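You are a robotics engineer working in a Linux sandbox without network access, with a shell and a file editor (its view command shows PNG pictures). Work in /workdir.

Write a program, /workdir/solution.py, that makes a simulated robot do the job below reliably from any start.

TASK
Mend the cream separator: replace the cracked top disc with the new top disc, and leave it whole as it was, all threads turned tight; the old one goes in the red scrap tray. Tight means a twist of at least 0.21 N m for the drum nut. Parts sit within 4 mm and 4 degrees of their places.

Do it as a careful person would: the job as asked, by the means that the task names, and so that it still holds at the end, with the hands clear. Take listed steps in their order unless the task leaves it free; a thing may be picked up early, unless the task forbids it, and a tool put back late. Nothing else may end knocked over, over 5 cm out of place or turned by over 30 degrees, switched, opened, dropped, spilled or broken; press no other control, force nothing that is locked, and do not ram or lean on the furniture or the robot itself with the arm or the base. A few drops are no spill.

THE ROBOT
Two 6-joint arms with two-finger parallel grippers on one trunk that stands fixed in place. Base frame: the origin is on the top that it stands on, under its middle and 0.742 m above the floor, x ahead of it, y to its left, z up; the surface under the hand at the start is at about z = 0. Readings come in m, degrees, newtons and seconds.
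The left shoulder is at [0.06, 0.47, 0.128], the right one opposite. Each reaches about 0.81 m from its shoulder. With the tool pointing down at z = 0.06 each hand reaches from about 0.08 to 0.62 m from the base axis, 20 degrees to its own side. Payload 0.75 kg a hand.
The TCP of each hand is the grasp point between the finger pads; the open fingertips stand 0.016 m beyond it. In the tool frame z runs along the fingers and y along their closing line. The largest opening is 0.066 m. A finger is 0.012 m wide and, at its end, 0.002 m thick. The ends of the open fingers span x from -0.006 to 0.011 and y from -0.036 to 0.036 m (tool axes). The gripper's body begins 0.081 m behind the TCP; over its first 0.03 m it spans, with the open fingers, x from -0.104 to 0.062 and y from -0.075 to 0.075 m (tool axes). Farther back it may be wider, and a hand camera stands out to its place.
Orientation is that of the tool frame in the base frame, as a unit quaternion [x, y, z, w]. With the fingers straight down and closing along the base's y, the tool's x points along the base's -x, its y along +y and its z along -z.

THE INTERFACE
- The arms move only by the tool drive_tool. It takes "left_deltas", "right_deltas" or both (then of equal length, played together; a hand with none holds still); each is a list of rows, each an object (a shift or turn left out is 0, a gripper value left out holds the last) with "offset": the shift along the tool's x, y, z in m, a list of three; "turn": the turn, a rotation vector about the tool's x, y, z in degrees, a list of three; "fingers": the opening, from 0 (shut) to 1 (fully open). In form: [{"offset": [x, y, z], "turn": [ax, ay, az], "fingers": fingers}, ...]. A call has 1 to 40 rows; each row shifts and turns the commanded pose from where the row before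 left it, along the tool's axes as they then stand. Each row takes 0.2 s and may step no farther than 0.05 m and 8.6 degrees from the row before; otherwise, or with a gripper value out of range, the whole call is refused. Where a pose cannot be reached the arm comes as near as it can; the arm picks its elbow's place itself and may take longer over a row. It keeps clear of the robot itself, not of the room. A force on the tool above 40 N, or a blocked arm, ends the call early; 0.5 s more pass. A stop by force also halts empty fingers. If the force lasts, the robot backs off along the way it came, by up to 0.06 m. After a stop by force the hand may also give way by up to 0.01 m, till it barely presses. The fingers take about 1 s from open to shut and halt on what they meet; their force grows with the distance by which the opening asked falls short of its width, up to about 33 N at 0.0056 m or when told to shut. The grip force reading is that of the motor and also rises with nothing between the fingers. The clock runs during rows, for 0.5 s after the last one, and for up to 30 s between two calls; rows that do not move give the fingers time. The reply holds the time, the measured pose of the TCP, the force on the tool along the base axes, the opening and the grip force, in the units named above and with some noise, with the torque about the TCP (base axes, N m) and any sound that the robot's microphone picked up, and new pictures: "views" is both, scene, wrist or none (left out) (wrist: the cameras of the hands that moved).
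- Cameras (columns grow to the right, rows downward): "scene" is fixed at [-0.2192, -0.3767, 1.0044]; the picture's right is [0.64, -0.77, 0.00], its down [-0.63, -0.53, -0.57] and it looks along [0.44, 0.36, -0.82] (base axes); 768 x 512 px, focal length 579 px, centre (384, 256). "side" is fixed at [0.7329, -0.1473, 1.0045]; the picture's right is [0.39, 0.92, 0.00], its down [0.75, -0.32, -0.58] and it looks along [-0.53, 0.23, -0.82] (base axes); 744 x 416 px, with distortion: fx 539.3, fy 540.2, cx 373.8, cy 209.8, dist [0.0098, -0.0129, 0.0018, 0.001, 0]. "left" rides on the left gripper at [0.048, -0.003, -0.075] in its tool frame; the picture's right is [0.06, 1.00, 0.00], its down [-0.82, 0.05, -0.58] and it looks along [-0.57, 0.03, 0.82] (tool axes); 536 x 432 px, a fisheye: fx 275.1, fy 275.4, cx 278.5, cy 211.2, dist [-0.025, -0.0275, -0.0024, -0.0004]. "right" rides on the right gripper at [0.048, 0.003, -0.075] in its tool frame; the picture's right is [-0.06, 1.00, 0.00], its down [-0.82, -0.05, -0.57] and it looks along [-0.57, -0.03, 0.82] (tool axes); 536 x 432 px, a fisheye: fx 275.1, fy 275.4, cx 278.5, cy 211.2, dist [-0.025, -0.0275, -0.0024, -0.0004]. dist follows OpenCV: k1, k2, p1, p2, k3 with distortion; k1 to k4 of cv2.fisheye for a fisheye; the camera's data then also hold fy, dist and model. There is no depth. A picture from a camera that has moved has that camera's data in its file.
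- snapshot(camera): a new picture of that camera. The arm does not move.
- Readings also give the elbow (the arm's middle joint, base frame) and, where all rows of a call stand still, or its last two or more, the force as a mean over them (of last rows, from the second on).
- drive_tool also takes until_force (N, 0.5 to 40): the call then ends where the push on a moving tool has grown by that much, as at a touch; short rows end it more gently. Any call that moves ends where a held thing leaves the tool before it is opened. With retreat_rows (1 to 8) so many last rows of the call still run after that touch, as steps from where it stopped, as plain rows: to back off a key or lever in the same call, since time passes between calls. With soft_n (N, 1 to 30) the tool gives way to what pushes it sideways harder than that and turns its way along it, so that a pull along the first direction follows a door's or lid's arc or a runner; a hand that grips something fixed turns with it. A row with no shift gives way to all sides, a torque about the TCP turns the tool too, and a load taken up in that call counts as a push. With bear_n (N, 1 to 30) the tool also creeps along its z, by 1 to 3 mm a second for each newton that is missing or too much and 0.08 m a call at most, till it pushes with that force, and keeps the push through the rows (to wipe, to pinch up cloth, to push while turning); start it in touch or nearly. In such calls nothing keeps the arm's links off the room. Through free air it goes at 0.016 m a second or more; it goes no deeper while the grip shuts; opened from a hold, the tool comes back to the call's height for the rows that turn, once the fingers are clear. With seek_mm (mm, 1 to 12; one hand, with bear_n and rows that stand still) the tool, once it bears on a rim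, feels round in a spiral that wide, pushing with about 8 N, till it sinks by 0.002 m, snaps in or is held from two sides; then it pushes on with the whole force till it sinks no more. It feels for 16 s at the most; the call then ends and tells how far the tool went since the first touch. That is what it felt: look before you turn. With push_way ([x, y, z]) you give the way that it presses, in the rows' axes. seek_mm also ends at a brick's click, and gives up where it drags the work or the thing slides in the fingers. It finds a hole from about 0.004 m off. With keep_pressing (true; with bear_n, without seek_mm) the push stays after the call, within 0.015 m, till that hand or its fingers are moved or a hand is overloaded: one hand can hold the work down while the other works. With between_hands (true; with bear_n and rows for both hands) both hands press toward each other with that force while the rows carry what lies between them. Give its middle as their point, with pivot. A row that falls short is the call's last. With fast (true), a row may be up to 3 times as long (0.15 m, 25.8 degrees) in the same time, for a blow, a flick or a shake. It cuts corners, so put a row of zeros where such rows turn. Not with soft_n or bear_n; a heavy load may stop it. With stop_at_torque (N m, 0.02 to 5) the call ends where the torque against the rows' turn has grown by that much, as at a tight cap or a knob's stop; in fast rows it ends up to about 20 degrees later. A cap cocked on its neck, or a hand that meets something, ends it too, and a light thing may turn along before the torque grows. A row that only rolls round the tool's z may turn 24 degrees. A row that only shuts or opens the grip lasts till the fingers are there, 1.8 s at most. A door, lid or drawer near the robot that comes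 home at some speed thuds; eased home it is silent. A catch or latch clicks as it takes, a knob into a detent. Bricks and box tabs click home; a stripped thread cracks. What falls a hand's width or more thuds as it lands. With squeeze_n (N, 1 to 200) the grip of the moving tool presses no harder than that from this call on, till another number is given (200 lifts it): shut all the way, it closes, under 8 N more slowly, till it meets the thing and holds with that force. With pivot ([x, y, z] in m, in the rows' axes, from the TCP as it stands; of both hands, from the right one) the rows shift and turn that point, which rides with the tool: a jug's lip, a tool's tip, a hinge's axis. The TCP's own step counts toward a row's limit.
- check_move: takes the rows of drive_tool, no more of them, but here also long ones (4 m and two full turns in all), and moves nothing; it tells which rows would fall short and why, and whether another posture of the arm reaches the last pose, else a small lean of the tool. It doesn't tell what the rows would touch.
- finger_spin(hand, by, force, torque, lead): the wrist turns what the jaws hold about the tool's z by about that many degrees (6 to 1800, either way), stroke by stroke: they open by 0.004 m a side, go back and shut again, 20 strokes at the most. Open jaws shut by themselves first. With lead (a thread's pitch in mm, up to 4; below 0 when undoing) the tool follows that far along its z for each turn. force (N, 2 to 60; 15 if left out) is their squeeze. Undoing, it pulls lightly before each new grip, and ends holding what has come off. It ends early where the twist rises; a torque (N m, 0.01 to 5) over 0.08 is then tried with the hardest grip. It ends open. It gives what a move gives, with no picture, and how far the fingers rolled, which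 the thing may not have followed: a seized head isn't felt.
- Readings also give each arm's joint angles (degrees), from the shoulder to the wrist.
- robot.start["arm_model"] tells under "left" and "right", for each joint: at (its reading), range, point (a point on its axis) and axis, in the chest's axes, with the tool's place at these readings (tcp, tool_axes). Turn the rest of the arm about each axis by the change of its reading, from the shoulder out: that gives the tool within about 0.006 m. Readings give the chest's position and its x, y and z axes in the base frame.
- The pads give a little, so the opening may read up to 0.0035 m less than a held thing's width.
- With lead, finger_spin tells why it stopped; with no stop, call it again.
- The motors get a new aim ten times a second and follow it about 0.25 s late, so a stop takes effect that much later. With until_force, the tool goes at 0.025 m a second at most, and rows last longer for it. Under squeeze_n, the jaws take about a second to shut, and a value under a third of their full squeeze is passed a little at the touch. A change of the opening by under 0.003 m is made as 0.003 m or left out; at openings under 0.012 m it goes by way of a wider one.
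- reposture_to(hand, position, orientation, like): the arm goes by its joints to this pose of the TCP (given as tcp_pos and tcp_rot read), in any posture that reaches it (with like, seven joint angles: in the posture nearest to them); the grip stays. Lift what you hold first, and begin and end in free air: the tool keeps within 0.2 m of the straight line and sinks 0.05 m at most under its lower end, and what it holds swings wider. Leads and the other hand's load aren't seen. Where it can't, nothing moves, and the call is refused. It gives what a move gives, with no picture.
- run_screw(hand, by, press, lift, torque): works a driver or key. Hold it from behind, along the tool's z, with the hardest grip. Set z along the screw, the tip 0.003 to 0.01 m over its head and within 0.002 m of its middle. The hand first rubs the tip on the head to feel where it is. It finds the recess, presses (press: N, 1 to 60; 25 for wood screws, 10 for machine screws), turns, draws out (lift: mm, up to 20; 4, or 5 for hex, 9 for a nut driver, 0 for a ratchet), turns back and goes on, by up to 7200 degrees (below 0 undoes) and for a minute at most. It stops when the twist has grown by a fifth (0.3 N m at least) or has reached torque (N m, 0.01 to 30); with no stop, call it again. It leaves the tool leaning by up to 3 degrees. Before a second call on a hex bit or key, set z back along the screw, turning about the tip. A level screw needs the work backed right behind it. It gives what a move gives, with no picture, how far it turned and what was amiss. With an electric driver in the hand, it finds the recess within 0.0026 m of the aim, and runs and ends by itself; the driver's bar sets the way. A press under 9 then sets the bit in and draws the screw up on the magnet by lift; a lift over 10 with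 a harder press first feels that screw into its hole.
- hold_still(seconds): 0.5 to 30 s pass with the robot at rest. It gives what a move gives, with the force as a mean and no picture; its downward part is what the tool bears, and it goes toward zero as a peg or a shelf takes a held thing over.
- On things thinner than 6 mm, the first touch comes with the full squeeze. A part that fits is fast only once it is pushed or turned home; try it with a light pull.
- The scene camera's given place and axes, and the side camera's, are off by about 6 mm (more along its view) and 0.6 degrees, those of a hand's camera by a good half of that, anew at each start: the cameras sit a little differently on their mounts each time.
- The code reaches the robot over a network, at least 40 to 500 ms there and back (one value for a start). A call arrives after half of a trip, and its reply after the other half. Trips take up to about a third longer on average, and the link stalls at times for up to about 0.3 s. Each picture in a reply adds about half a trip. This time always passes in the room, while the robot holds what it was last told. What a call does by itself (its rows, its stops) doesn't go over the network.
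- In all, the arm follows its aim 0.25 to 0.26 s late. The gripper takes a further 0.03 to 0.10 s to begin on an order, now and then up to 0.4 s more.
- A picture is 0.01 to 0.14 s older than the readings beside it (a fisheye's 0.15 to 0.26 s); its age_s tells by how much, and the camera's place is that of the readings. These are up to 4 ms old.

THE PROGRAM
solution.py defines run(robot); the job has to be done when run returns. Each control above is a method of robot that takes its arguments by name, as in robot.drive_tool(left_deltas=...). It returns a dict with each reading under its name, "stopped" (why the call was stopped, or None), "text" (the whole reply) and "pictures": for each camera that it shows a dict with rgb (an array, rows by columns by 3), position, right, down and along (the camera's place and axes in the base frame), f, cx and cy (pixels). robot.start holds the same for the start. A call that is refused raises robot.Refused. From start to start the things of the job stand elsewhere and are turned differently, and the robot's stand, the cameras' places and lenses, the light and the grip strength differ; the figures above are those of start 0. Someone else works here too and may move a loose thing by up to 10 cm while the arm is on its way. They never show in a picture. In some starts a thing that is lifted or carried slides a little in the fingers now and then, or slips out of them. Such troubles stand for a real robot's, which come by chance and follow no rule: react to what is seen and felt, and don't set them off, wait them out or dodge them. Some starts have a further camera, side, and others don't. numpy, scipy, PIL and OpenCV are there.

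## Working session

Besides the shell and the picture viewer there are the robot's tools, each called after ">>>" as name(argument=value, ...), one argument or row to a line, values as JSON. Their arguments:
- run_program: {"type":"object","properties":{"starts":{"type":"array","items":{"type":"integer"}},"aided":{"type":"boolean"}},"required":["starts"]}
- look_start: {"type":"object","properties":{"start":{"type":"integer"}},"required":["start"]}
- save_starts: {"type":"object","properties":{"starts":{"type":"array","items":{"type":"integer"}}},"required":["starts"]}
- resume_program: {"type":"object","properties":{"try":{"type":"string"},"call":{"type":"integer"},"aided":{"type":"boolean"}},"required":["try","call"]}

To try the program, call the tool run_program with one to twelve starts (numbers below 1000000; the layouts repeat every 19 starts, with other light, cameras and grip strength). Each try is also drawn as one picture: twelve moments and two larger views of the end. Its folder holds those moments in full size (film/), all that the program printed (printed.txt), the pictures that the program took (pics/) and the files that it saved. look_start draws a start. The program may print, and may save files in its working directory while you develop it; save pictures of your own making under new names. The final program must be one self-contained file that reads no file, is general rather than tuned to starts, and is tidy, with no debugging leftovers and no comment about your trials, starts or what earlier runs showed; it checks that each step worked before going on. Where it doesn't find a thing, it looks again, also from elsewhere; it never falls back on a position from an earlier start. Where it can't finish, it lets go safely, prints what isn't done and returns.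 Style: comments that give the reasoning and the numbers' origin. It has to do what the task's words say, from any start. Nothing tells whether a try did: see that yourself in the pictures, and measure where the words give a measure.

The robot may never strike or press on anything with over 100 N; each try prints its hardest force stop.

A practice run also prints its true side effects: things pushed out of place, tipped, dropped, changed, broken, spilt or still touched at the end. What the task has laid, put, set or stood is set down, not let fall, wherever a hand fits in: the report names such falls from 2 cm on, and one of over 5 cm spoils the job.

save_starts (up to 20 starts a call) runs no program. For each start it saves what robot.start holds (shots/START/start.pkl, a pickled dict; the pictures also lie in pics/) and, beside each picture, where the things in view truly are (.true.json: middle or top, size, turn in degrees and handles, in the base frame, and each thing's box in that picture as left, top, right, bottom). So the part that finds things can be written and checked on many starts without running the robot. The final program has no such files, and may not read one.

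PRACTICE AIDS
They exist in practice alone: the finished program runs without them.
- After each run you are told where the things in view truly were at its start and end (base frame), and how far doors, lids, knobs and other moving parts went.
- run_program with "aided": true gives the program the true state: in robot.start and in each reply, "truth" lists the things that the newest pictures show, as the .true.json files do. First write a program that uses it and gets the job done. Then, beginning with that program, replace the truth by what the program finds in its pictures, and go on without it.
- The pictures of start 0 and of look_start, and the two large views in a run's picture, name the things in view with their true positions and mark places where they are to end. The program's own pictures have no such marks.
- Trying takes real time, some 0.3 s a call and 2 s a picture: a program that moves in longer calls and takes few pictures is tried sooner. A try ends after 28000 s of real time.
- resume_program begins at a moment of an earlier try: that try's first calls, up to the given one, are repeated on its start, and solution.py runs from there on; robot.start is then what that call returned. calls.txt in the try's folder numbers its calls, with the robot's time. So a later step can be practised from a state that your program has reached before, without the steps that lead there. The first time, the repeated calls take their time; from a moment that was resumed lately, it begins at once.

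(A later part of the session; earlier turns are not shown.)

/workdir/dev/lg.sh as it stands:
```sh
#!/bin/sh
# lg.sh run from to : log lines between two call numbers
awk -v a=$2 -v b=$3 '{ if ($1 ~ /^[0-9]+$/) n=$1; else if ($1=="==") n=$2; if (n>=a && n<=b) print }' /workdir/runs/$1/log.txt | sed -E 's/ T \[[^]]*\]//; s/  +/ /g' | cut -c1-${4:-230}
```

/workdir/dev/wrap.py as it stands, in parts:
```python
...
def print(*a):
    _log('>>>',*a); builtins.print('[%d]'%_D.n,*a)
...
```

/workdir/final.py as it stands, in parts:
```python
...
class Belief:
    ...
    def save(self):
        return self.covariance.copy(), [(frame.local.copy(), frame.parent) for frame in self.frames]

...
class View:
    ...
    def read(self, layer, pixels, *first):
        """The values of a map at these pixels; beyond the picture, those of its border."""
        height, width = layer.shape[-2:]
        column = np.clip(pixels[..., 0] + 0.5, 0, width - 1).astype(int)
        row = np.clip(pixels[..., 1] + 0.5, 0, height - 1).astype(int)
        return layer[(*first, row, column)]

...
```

```bash
cd /workdir; for s in 400013 400005 400019 400016; do echo == $s; cat runs/028_start$s/printed.txt | cut -c1-200 | head -30; done
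```

```text
== 400013
[198] DROP nut 3 of 10
[200] Looking again, since the nut has slipped out of the fingers.
[290] DROP new disc 3 of 7
[292] Looking again, since the new disc has slipped out of the fingers.
[338] Looking again, since the new disc doesn't show where it was.
[378] Looking again, since the grip on the new disc reads 13.5 mm.
[400] Looking again, since the grip on the new disc reads 13.5 mm.
[421] Looking again, since the grip on the new disc reads 13.8 mm.
[439] Looking again, since the grip on the new disc reads 13.8 mm.
[443] Not done, as these aren't in place: new disc, hood, nut, blue spout, yellow spout, bowl.
calls 443 clock 681.2 real 1123 cpu 154
== 400005
NO SIDE
[62] DROP yellow spout 1 of 11
[64] Looking again, since the yellow spout has slipped out of the fingers.
[85] DROP yellow spout 3 of 11
[87] Looking again, since the yellow spout has slipped out of the fingers.
[136] Looking again, since no hand could get at the yellow spout.
[137] Looking again, since the yellow spout points another way.
[138] Looking again, since no hand could get at the yellow spout.
[139] Looking again, since no hand could get at the yellow spout.
[141] Not done, as these aren't in place: old disc, new disc, nut, yellow spout, bowl.
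calls 141 clock 381.0 real 942 cpu 328
== 400019
[68] DROP yellow spout 3 of 11
[70] Looking again, since the yellow spout has slipped out of the fingers.
[143] Looking again, since the yellow spout isn't found.
[209] Looking again, since the yellow spout isn't found.
[275] Looking again, since the yellow spout isn't found.
[341] Looking again, since the yellow spout isn't found.
[407] Looking again, since the yellow spout isn't found.
[409] Not done, as these aren't in place: old disc, new disc, nut, yellow spout, bowl.
calls 409 clock 1766.4 real 4943 cpu 3061
== 400016
NO SIDE
[29] DROP bowl 2 of 12
[31] Looking again, since the bowl has slipped out of the fingers.
[275] DROP hood 1 of 6
[277] Looking again, since the hood has slipped out of the fingers.
[396] The new disc is held up 19 mm above its place.
[400] The new disc is held up 20 mm above its place.
[424] The new disc is held up 20 mm above its place.
[734] The separator is mended.
calls 734 clock 1183.3 real 1952 cpu 192
```

View /workdir/runs/028_start400013/film.png

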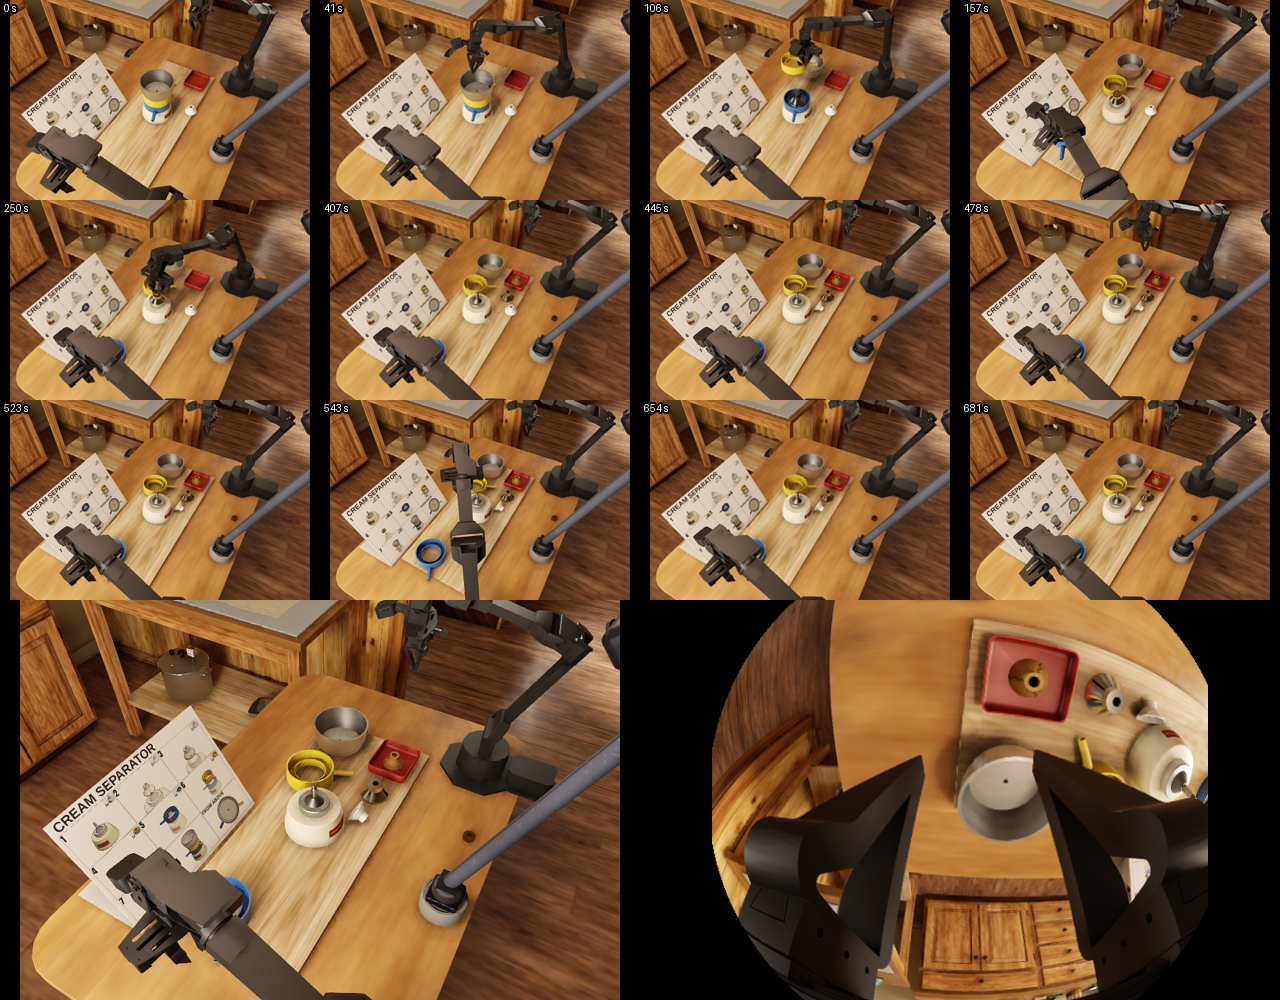

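```bash
cd /workdir; sh dev/lg.sh 028_start400013 290 382 210 | grep -v "^    [0-9]" | grep -v "missing False" | head -90
```

```text
 290 431s r 9 d [ -16.2 0.2 -145.6] [-0. 0. -0.] -> [ 214. -147.2 216.3] F [-0.2, 0.3, -2.3] op 24.3 33.2 j 6.3 
>>> DROP new disc 3 of 7
 291 433s r 4 d [-102.6 -47. 12.2] [-0.2 -0.2 1.3] -> [307.3 -86.6 224.8] F [-1.4, -2.4, -1.1] op 34.3 0.1 j -0.5 ['heard: thud']
 292 434s r 2 d [0 0 0] [0 0 0] 0 -> [307.8 -86. 224.8] F [-0.8, -1.8, -0.6] op 0.0 23.0 j -0.5 
>>> Looking again, since the new disc has slipped out of the fingers.
 == 292 take_stock
 == 292 go_home left
 == 292 retrieve right
 293 436s r 2 d [0 0 0] [0 0 0] 0.6969696969696969 -> [307.9 -85.9 224.8] F [-0.8, -1.5, -0.1] op 46.2 0.0 j -0.5 
 == 293 travel right 
 294 437s r 3 d [ -4.5 0.2 -33.7] [-0. 0. -0.] -> [307.9 -86. 258.6] F [-1.8, -3.5, -1.4] op 46.2 0.1 j -0.5 
 295 438s r 2 d [0.3 0. 3.8] [0. 0.2 0. ] -> [308.8 -86.1 256.7] F [-1.7, -2.2, -1.4] op 46.2 0.0 j -0.5 
 FIND False -3/0.17/n42/z0.9 1/0.30/n57/z0.6 2/0.31/n62/z0.3 4/0.36/n82/z0.9 -5/0.12/n59/z1.0 3/0.48/n89/z3.7 12/0.54/n113/z2.0 1/0.28/n49/z0.5 6/0.49/n48/z1.2 1/0.29/n49/z1.1 -2/0.18/n51/z0.8 -1/0.21/n50/z0.5 
 == 298 go_home right
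 == 298 travel right 
 299 444s r 13 d [ 234.1 -235.4 -62. ] [ 2.7 6. 49.3] -> [ 280.5 -423.9 296.1] F [2.1, 0.7, 0.9] op 46.2 0.0 j 3.0 
 see fixed True 9/0.83/n18/z0.1 PIPE yellow spout [ 448.9 -193.3 12.3] tilt 0.2 yaw -149.7 seat -110.4
 see fixed True 9/0.80/n20/z0.0 PIPE blue spout [408.4 250.8 11.2] tilt 0.2 yaw 120.2 seat 109.9
 see fixed False 4/0.62/n13/z0.3 5/0.72/n14/z1.1 PIPE yellow spout [ 448.9 -193.3 12.3] tilt 0.2 yaw -149.7 seat -110.4
 PIPE TURN yellow spout 0 0.60
 see fixed True 5/0.72/n14/z1.1 PIPE yellow spout [ 448.9 -193.3 12.3] tilt 0.2 yaw -155.1 seat -110.4
 == 301 search new disc
 FIND False -1/0.22/n51/z1.0 -3/0.18/n51/z0.7 1/0.31/n44/z1.2 6/0.47/n47/z0.7 -0/0.27/n48/z1.0 -2/0.21/n43/z0.9 -2/0.22/n41/z1.2 4/0.44/n36/z0.8 7/0.57/n34/z1.2 1/0.35/n32/z1.4 new disc [ 0. 0. -9000.] tilt 0.0
 304 449s l 3 d [-55.7 6.6 -2.9] [ 0. 0.4 -1.7] -> [331.7 438.1 302.7] F [-1.8, 0.7, -2.0] op 20.5 0.0 j -1.6 
 FIND False 6/0.49/n40/z1.2 2/0.32/n52/z0.9 2/0.36/n50/z1.6 -2/0.20/n45/z0.2 4/0.38/n46/z0.6 8/0.54/n41/z0.4 3/0.64/n32/z3.4 8/0.51/n46/z0.5 5/0.43/n48/z1.1 5/0.42/n51/z0.2 -2/0.18/n50/z0.4 8/0.56/n41/z1.1 5/0.
 308 453s l 3 d [ 50.5 -10. 3.6] [-0.1 0.4 1.6] -> [285.8 436.8 299.2] F [2.9, -0.1, 0.8] op 20.5 0.2 j -0.9 
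 309 456s l 8 d [-120.2 -135.1 -7.9] [-0.1 -1.4 27.8] -> [333.4 260.4 297.6] F [-2.0, 1.2, -1.7] op 20.5 0.2 j -0.3 
 FIND False 3/0.41/n32/z1.1 7/0.52/n43/z0.8 5/0.54/n38/z2.3 0/0.26/n69/z0.2 -0/0.25/n55/z0.9 -inf/0.00/n0/z0.0 -inf/0.00/n0/z0.0 6/0.46/n47/z0.7 -0/0.46/n49/z3.6 -0/0.28/n53/z1.6 3/0.60/n16/z1.7 2/0.35/n49/z1.3
 313 461s l 8 d [132. 126.7 8.5] [ 0.5 1.4 -27.4] -> [284.3 436. 294.7] F [0.9, -0.1, 0.4] op 20.5 0.1 j -1.2 
 314 464s l 13 d [-247.3 -240.2 -18.7] [-0.1 -2.1 43.3] -> [334.5 85.4 300.5] F [-2.1, 3.4, -1.9] op 20.5 0.1 j -1.1 
 FIND False 1/0.31/n32/z0.9 1/0.28/n56/z0.3 2/0.34/n46/z0.5 0/0.27/n51/z0.5 -1/0.23/n69/z0.2 -1/0.85/n8/z3.2 3/0.90/n8/z1.7 5/0.44/n48/z0.8 7/0.49/n42/z0.7 1/0.29/n41/z0.8 -3/0.17/n58/z0.2 2/0.31/n53/z0.6 -1/0.
 318 470s l 13 d [266.9 223.8 17.7] [ 0.3 2.3 -43.2] -> [283.4 435.2 294.9] F [1.8, -0.1, 1.2] op 20.5 0.1 j -0.9 
 319 471s r 3 d [-52.7 -12.7 -1. ] [ 0.6 -0.2 2.1] -> [ 330.4 -431.3 295.2] F [-1.6, -0.6, -1.7] op 46.2 0.0 j 1.6 
 FIND False 2/0.73/n10/z1.9 9/0.57/n47/z0.4 -1/0.22/n54/z0.9 7/0.48/n54/z0.4 7/0.45/n63/z0.8 7/0.58/n46/z2.2 8/0.62/n35/z1.7 -3/0.17/n53/z1.1 4/0.40/n48/z1.1 -3/0.17/n53/z0.4 3/0.37/n49/z1.0 8/0.55/n38/z0.2 -1/
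 323 476s r 3 d [51.4 8. -1.8] [ 0.6 -0.4 -1.9] -> [ 282.9 -430.6 298.1] F [2.2, -0.6, 1.2] op 46.2 0.0 j 2.3 
 324 478s r 8 d [-110.8 141.3 1.1] [ -0.8 0.4 -27.8] -> [ 331.2 -258.1 295.8] F [-1.0, -3.0, -2.1] op 46.2 0.1 j 2.6 
 FIND False -2/0.21/n48/z1.0 -3/0.17/n50/z0.9 4/0.37/n50/z0.3 -4/0.16/n28/z1.9 -5/0.17/n50/z2.2 -inf/0.00/n0/z0.0 -6/0.74/n8/z4.4 4/0.40/n49/z0.6 -2/0.19/n53/z0.4 2/0.34/n49/z0.9 -0/0.27/n50/z1.0 6/0.45/n48/z0.
 328 482s r 7 d [ 121.5 -129.4 -1.9] [-0. -0.1 27.3] -> [ 282.3 -426.8 299.7] F [1.9, 0.4, 1.5] op 46.2 0.0 j 2.1 
 329 486s r 13 d [-230.2 248.3 3.2] [ -0.3 0. -43.9] -> [333.2 -85.4 295.6] F [-2.5, -3.6, -3.0] op 46.2 0.0 j 2.1 
 FIND False 6/0.40/n77/z0.3 3/0.34/n56/z0.7 2/0.30/n69/z0.2 6/0.49/n39/z1.0 1/0.44/n48/z3.1 4/0.49/n87/z3.5 9/0.49/n96/z1.8 1/0.31/n46/z1.5 -2/0.18/n53/z0.8 -2/0.21/n52/z0.8 4/0.39/n47/z0.8 5/0.44/n44/z0.1 -3/0
 333 492s r 13 d [ 248.1 -233.3 -2.7] [-0. 0. 44.3] -> [ 279.1 -428.4 295.4] F [0.8, 0.1, 0.4] op 46.2 0.0 j 2.2 
 FIND True 11/0.63/n48/z0.4 13/0.71/n48/z0.9 -1/0.25/n46/z1.3 -3/0.18/n53/z1.3 -1/0.24/n51/z1.3 12/0.72/n44/z1.3 -2/0.18/n40/z0.7 -0/0.27/n53/z1.0 10/0.78/n33/z2.1 4/0.61/n28/z2.7 14/0.84/n36/z0.9 12/0.64/n51/z
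 STOCK ['new disc'] 
 == 335 advance new disc hood nut blue spout yellow spout bowl
 == 335 transfer new disc board
 == 335 fetch new disc board
 == 335 pick right new disc 
 == 335 reach right new disc 
 336 515s r 2 d [0 0 0] [0 0 0] 0.6969696969696969 -> [ 277.4 -428.7 294.8] F [-0.1, 1.0, -0.5] op 46.2 0.0 j 2.2 
 == 336 travel right 
 337 518s r 15 d [-29.6 317. 228.5] [-41.6 12.1 28.3] -> [257.1 -45.8 183.4] F [-0.7, -3.4, 0.3] op 46.2 0.1 j 50.1 
 == 338 sight right new disc
 see hand False -8/0.18/n170/z2.9 -8/0.19/n171/z2.9 -6/0.17/n176/z2.0 new disc [235.2 -4.1 107.6] tilt 48.7 yaw 7.9 
>>> Looking again, since the new disc doesn't show where it was.
 == 338 take_stock
 == 338 go_home left
 == 338 go_home right
 == 338 travel right 
 339 523s r 15 d [ 22.4 -303.6 -244.5] [ 41. -12.1 -28.3] -> [ 281. -425.6 291.3] F [0.3, 1.2, -2.1] op 46.2 0.0 j 2.5 
 see fixed True 3/0.56/n20/z2.0 8/0.82/n18/z1.0 PIPE yellow spout [ 448.8 -193.4 12.3] tilt 0.2 yaw -149.8 seat -110.4
 see fixed True 9/0.81/n20/z0.0 PIPE blue spout [408.3 250.8 11.2] tilt 0.2 yaw 120.2 seat 109.9
 see fixed False 4/0.59/n13/z0.3 5/0.72/n14/z1.2 PIPE yellow spout [ 448.8 -193.4 12.3] tilt 0.2 yaw -149.8 seat -110.4
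 PIPE TURN yellow spout 0 0.61
 see fixed True 5/0.72/n14/z1.2 PIPE yellow spout [ 448.8 -193.3 12.3] tilt 0.2 yaw -156.0 seat -110.4
 == 341 search new disc
 FIND False 4/0.40/n49/z0.6 7/0.50/n46/z0.9 -2/0.18/n54/z0.5 -2/0.19/n53/z0.7 -2/0.21/n51/z1.1 5/0.51/n37/z1.6 4/0.45/n36/z0.9 -2/0.16/n35/z0.9 -1/0.24/n36/z0.6 -0/0.26/n25/z1.0 new disc [ 0. 0. -9000.] tilt 0.
 344 528s l 3 d [-51.1 11.4 -3.3] [-0.6 -0.2 -2. ] -> [329.9 438.9 299.2] F [-2.2, -0.2, -1.5] op 20.5 0.0 j -1.7 
 FIND False 7/0.50/n40/z0.5 -1/0.22/n51/z0.5 1/0.29/n52/z0.8 2/0.32/n52/z0.3 4/0.40/n46/z0.5 8/0.55/n40/z0.4 4/0.60/n25/z2.2 2/0.32/n48/z1.1 -2/0.20/n51/z0.6 -2/0.21/n50/z1.0 6/0.48/n47/z1.5 2/0.32/n49/z0.4 -1/
 348 532s l 3 d [ 48.5 -10.5 0.6] [-0. -0.1 1.5] -> [286.1 439.3 298.1] F [2.0, 0.2, 1.2] op 20.5 0.0 j -0.9 
 349 534s l 8 d [-120.5 -137.7 -9.5] [ 0.1 -1.5 28.2] -> [331.8 259.2 298.9] F [-1.4, 1.6, -1.7] op 20.5 0.0 j -0.3 
 FIND False 6/0.50/n41/z1.0 3/0.38/n43/z1.2 1/0.35/n44/z1.8 4/0.40/n45/z0.2 -0/0.25/n69/z0.2 -inf/0.00/n0/z0.0 -inf/0.00/n0/z0.0 6/0.48/n48/z1.0 -1/0.30/n52/z2.2 0/0.26/n49/z0.6 -4/0.14/n52/z0.8 2/0.32/n53/z0.7
 353 540s l 8 d [131.6 128.1 9.9] [ 0.4 1.4 -27.7] -> [284.2 437.4 297.6] F [2.3, -1.3, 1.2] op 20.5 0.0 j -1.6 
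 354 543s l 13 d [-248.4 -241.1 -15.7] [-0.3 -2.2 43.3] -> [333.7 84.9 298.7] F [-2.2, 4.3, -3.0] op 20.5 0.0 j -1.0 
 FIND False 4/0.38/n55/z0.3 0/0.36/n44/z2.5 1/0.32/n45/z1.1 -5/0.10/n50/z0.9 1/0.27/n68/z0.3 -inf/0.00/n7/z3.2 1/0.85/n12/z3.2 6/0.46/n48/z1.0 -3/0.17/n55/z0.7 -0/0.26/n48/z0.9 -4/0.16/n51/z1.4 -0/0.26/n49/z1.1
 358 549s l 13 d [267.3 224. 17.1] [ 0.8 2.3 -43.2] -> [285.1 436.4 292.9] F [2.6, 0.0, 1.5] op 20.5 0.0 j -1.4 
 359 550s r 3 d [-52.5 -10.7 -6.4] [ 1.1 -1. 1.9] -> [ 331.3 -429.7 300.9] F [-1.8, 0.5, -1.3] op 46.2 0.0 j 1.7 
 FIND True 0/0.26/n34/z0.5 8/0.48/n55/z0.3 5/0.42/n54/z0.5 25/0.93/n70/z0.6 17/0.86/n47/z1.7 13/0.78/n38/z1.2 1/0.28/n52/z0.3 8/0.61/n48/z2.4 9/0.66/n36/z1.8 9/0.65/n37/z1.2 8/0.68/n26/z1.3 6/0.49/n46/z0.9 4/0.
 363 555s r 3 d [52.2 6.8 3.3] [ 0.4 0.4 -1.5] -> [ 282.6 -430.4 297.2] F [3.0, 0.8, 1.3] op 46.2 0.0 j 2.8 
 STOCK ['new disc'] new disc [6.8 0.9 0.4] [ 8.1 -1.9 -0.4]
 == 363 advance new disc hood nut blue spout yellow spout bowl
 == 363 transfer new disc 
 == 363 fetch new disc 
 == 363 pick right new disc 
 == 363 reach right new disc 
 364 556s r 2 d [0 0 0] [0 0 0] 0.6969696969696969 -> [ 282.4 -430.4 297.1] F [1.7, 0.7, 1.3] op 46.2 0.1 j 2.8 
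 == 364 travel right 
 365 560s r 15 d [-253.9 239.6 150.9] [ -8.1 -12.3 -49.8] -> [356.1 -64.7 186.4] F [-1.6, -3.0, -1.2] op 46.2 0.0 j -6.0 
 == 366 sight right new disc
 see hand True 38/0.67/n342/z2.1 base [358.2 -58.5 11.9] tilt 0.2 yaw -0.4 
 new disc [364.9 -59.7 102.3] tilt 5.9 yaw -0.2
```

```bash
cd /workdir; ls runs/028_start400019/film | tail -3; ls runs/028_start400005/film | tail -3; python - <<'E'
from PIL import Image
a=Image.open('/workdir/runs/028_start400019/film.png').crop((0,600,1280,1000)); b=Image.open('/workdir/runs/028_start400005/film.png').crop((0,600,1280,1000))
c=Image.new('RGB',(1280,800)); c.paste(a,(0,0)); c.paste(b,(0,400)); c.save('/workdir/v/a.png')
E
awk 'length>120{print FILENAME": "FNR": "length}' src/*.py | wc -l; awk 'length>128{print FILENAME": "FNR": "length}' src/*.py | wc -l
```

```text
09_1501s.png
10_1619s.png
11_1767s.png
09_343s.png
10_375s.png
11_381s.png
31
7
```

View /workdir/v/a.png

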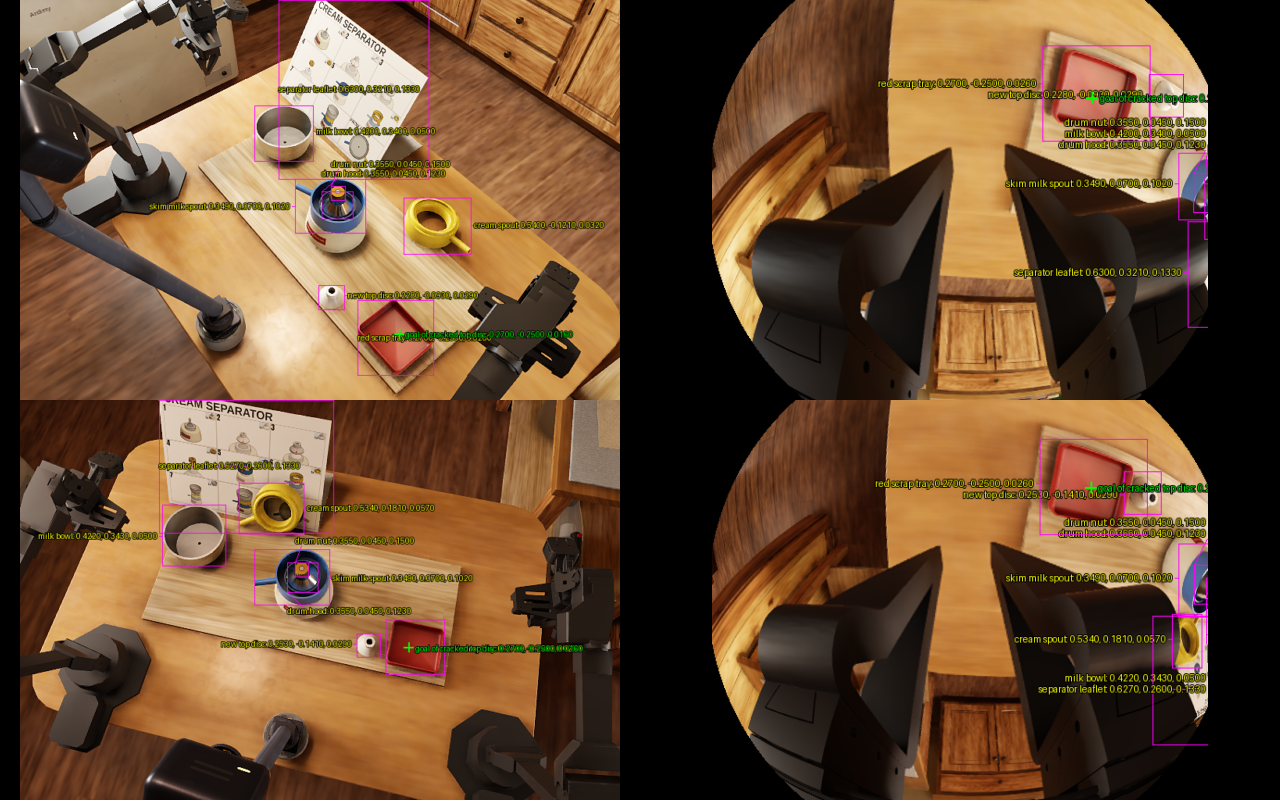

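```bash
cd /workdir; cat src/*.py > final.py; python - <<'E'
import ast,re,collections
s=open('/workdir/final.py').read(); t=ast.parse(s)
defs=collections.Counter(); uses=collections.Counter()
for n in ast.walk(t):
    if isinstance(n,(ast.FunctionDef,ast.ClassDef)): defs[n.name]+=1
    elif isinstance(n,ast.Name): (defs if isinstance(n.ctx,ast.Store) else uses)[n.id]+=1
    elif isinstance(n,ast.Attribute): (defs if isinstance(n.ctx,ast.Store) else uses)[n.attr]+=1
    elif isinstance(n,ast.alias): defs[n.asname or n.name]+=1
print('unused',[d for d in defs if not uses[d] and not d.startswith('__')])
for f in ast.walk(t):
    if isinstance(f,ast.FunctionDef):
        st={n.id for n in ast.walk(f) if isinstance(n,ast.Name) and isinstance(n.ctx,ast.Store)}|{a.arg for a in f.args.args}
        ld={n.id for n in ast.walk(f) if isinstance(n,ast.Name) and isinstance(n.ctx,ast.Load)}
        u=st-ld-{'_'}
        if u: print(f.name,u)
E
awk 'length>120{print FILENAME":"FNR":"length": "$0}' src/*.py; cat dev/ed.py
```

```text
unused ['run', '_']
hides {'eye', 'self'}
read {'self'}
balls {'self'}
stands {'self'}
see {'self'}
shut {'self'}
take_up {'self'}
rolled {'self'}
tighten {'self'}
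src/b_sight.py:223:122:         self.errors = self.belief.covariance @ relative.T @ (vectors[:, values > 1e-11] / np.sqrt(values[values > 1e-11]))
src/c_parts.py:21:124:     "base": [Lathe([(0, 0, 0, 0), (72.5, 0, 0.5, 0), (74, 12, 0, 1), (65, 67, 0, 0), (63.5, 70, 0.5, 0), (38, 70, 0.3, 0.6),
src/c_parts.py:22:133:                     (38, 88.5, 0.6, 0), (36, 90, 0.6, 0), (23.3, 90, 1, 1), (8.8, 106, 0.3, 0), (6.7, 106, 0, 1), (6.7, 132, 0.5, 0),
src/c_parts.py:27:123:     "hood": [Lathe([(33, 0, 0, 0), (36, 0, 0.7, 0.5), (36, 8, 1, 0.5), (19, 27, 0.7, 0.5), (19, 42, 1, 0), (7.7, 42, 1, 0),
src/c_parts.py:32:123:     "yellow spout": [Lathe([(40, 7, 0.3, 0), (53, 7, 0, 0), (53, 0, 0, 0), (56, 0, 0.5, 0.5), (56, 7, 0, 0), (63, 7, 1, 1),
src/c_parts.py:35:130:     "bowl": [Lathe([(0, 7, 0, 0), (53, 7, 0, 0), (53, 0, 0, 0), (56, 0, 0.5, 0.5), (56, 7, 0, 0), (63, 7, 0.7, 1), (72, 33, 0, 1),
src/c_parts.py:36:132:                     (76.4, 75, 1, 0), (71.8, 75, 0.7, 0), (68, 33, 0, 0), (60, 10.6, 1, 0), (3.5, 10.6, 1.5, 0), (0, 10.6, 0, 0)])],
src/d_arm.py:51:121:         elbow = self.shoulder + unit(span) * along + np.cross(unit(span), across) * np.sqrt(self.upper ** 2 - along ** 2)
src/d_arm.py:114:121:         self.register(pose(reply[self.side + "_tcp_pos"], Rotation.from_quat(reply[self.side + "_tcp_rot"]).as_matrix()))
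src/d_arm.py:157:123:             path = self.line(start, end, int(max(np.linalg.norm(end[:3, 3] - start[:3, 3]) / step, swing / (7 * DEG))) + 1)
src/d_arm.py:181:121:             if self.near(target, 4 * MM, height, point) and np.linalg.norm(turn_of(inverse(swung) @ target)) < 1.3 * DEG:
src/e_scene.py:9:135: SEATS = {"old disc": (90, 0), "hood": (90, 0), "nut": (132, 0), "blue spout": (70, 110), "yellow spout": (103, -110), "bowl": (143, 0)}
src/e_scene.py:32:126:             self.seats[name] = Frame(self.belief, pose(height * MM * UP, heading * DEG * UP), spread(0, 0, 0, 0.7), self.base)
src/e_scene.py:61:121:         views = [View(self.robot.snapshot(camera=name)["pictures"][name], camera) for name, camera in self.fixed.items()]
src/e_scene.py:74:123:         view.open[np.hypot(columns - view.centre[0], rows - view.centre[1]) > 1.01 * view.focal[0]] = 0    # the lens's rim
src/e_scene.py:78:132:             cv2.fillPoly(view.open, [np.int32(np.vstack([line, (border, line[-1, 1]), (border, height), (line[0, 0], height)]))], 0)
src/e_scene.py:83:126:         fingers = Part(self.belief, "fingers", [Wire((np.array(edge) + [0, arm.opening / 2 / MM, 0]) * [1, sign, 1], 1, False)
src/e_scene.py:140:125:         contrasts = [self.pipe_contrast(view, spout) for view in views for spout in self.spouts if spout.rides_on(self.base)]
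src/e_scene.py:193:131:         if self.tray.found() and COVER[part.name][0, 3] < 40 * MM and np.linalg.norm(T[:2, 3] - self.tray.pose()[:2, 3]) < 45 * MM:
src/e_scene.py:206:121:                 np.linalg.norm(T[:2, 3] - other.pose()[:2, 3]) < 0.8 * (COVER[part.name][0, 3] + COVER[other.name][0, 3])
src/e_scene.py:213:121:         hue, saturation, _ = view.read(cv2.cvtColor(view.rgb, cv2.COLOR_RGB2HSV).transpose(2, 0, 1), inside, slice(None))
src/e_scene.py:220:125:         same = (np.linalg.norm(own.pixels[:, None] - rest.pixels, axis=2) < 3) & (np.abs(own.normals @ rest.normals.T) > 0.9)
src/e_scene.py:228:133:         for T in self.scan(view, part, tiles, turns(15)[:12] if part is self.tray else [pose(turn=heading_of(last) * UP)], TILE / 2):
src/f_plan.py:53:124:                     costs.append(((lean - how.lean) / 14) ** 2 + piped * min(bearing * np.sign(heading) % 360 - 30, 45) / 5)
src/f_plan.py:63:128:                                    & (np.linalg.norm((tools - T)[..., :3, :3], axis=(-1, -2)) < 0.5) for T in self.failures), 2)
src/f_plan.py:76:125:         costs = crowding(self.gap(board @ spots, COVER[part.name], self.obstacles(part), any_height=True) - 12 * MM, 30 * MM)
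src/f_plan.py:90:121:         """What a hand has to keep clear of at that frame. On the separator and in the tray the grips fit as they are."""
src/f_plan.py:107:128:                 total = self.effort(arm, part, places, grips[some], self.around(part, onto)) + costs[some] + goal_costs[:, None]
src/g_job.py:222:126:             return np.linalg.norm(other.pose()[:2, 3] - part.pose()[:2, 3]) - COVER[other.name][0, 3] - COVER[part.name][0, 3]
src/g_job.py:310:125:         goal = pose(turn=heading_of(inverse(seat.pose()) @ self.rolled(arm, seat.pose(), -STROKE / 2) @ self.nut.local) * UP)
src/g_job.py:331:123:         """Runs the nut down, slowly on its last two turns. A cocked nut jams too, so the twist only counts at its seat."""
def sub(f,pairs):
    f='/workdir/'+(f if '/' in f else 'src/'+f); s=open(f).read()
    for a,b in pairs:
        assert s.count(a)==1,(f,a,s.count(a))
        s=s.replace(a,b)
    open(f,'w').write(s)
def between(f,a,b,new):
    f='/workdir/'+(f if '/' in f else 'src/'+f); s=open(f).read(); i=s.index(a); j=s.index(b,i) if b else len(s)
    open(f,'w').write(s[:i]+new+s[j:])
```

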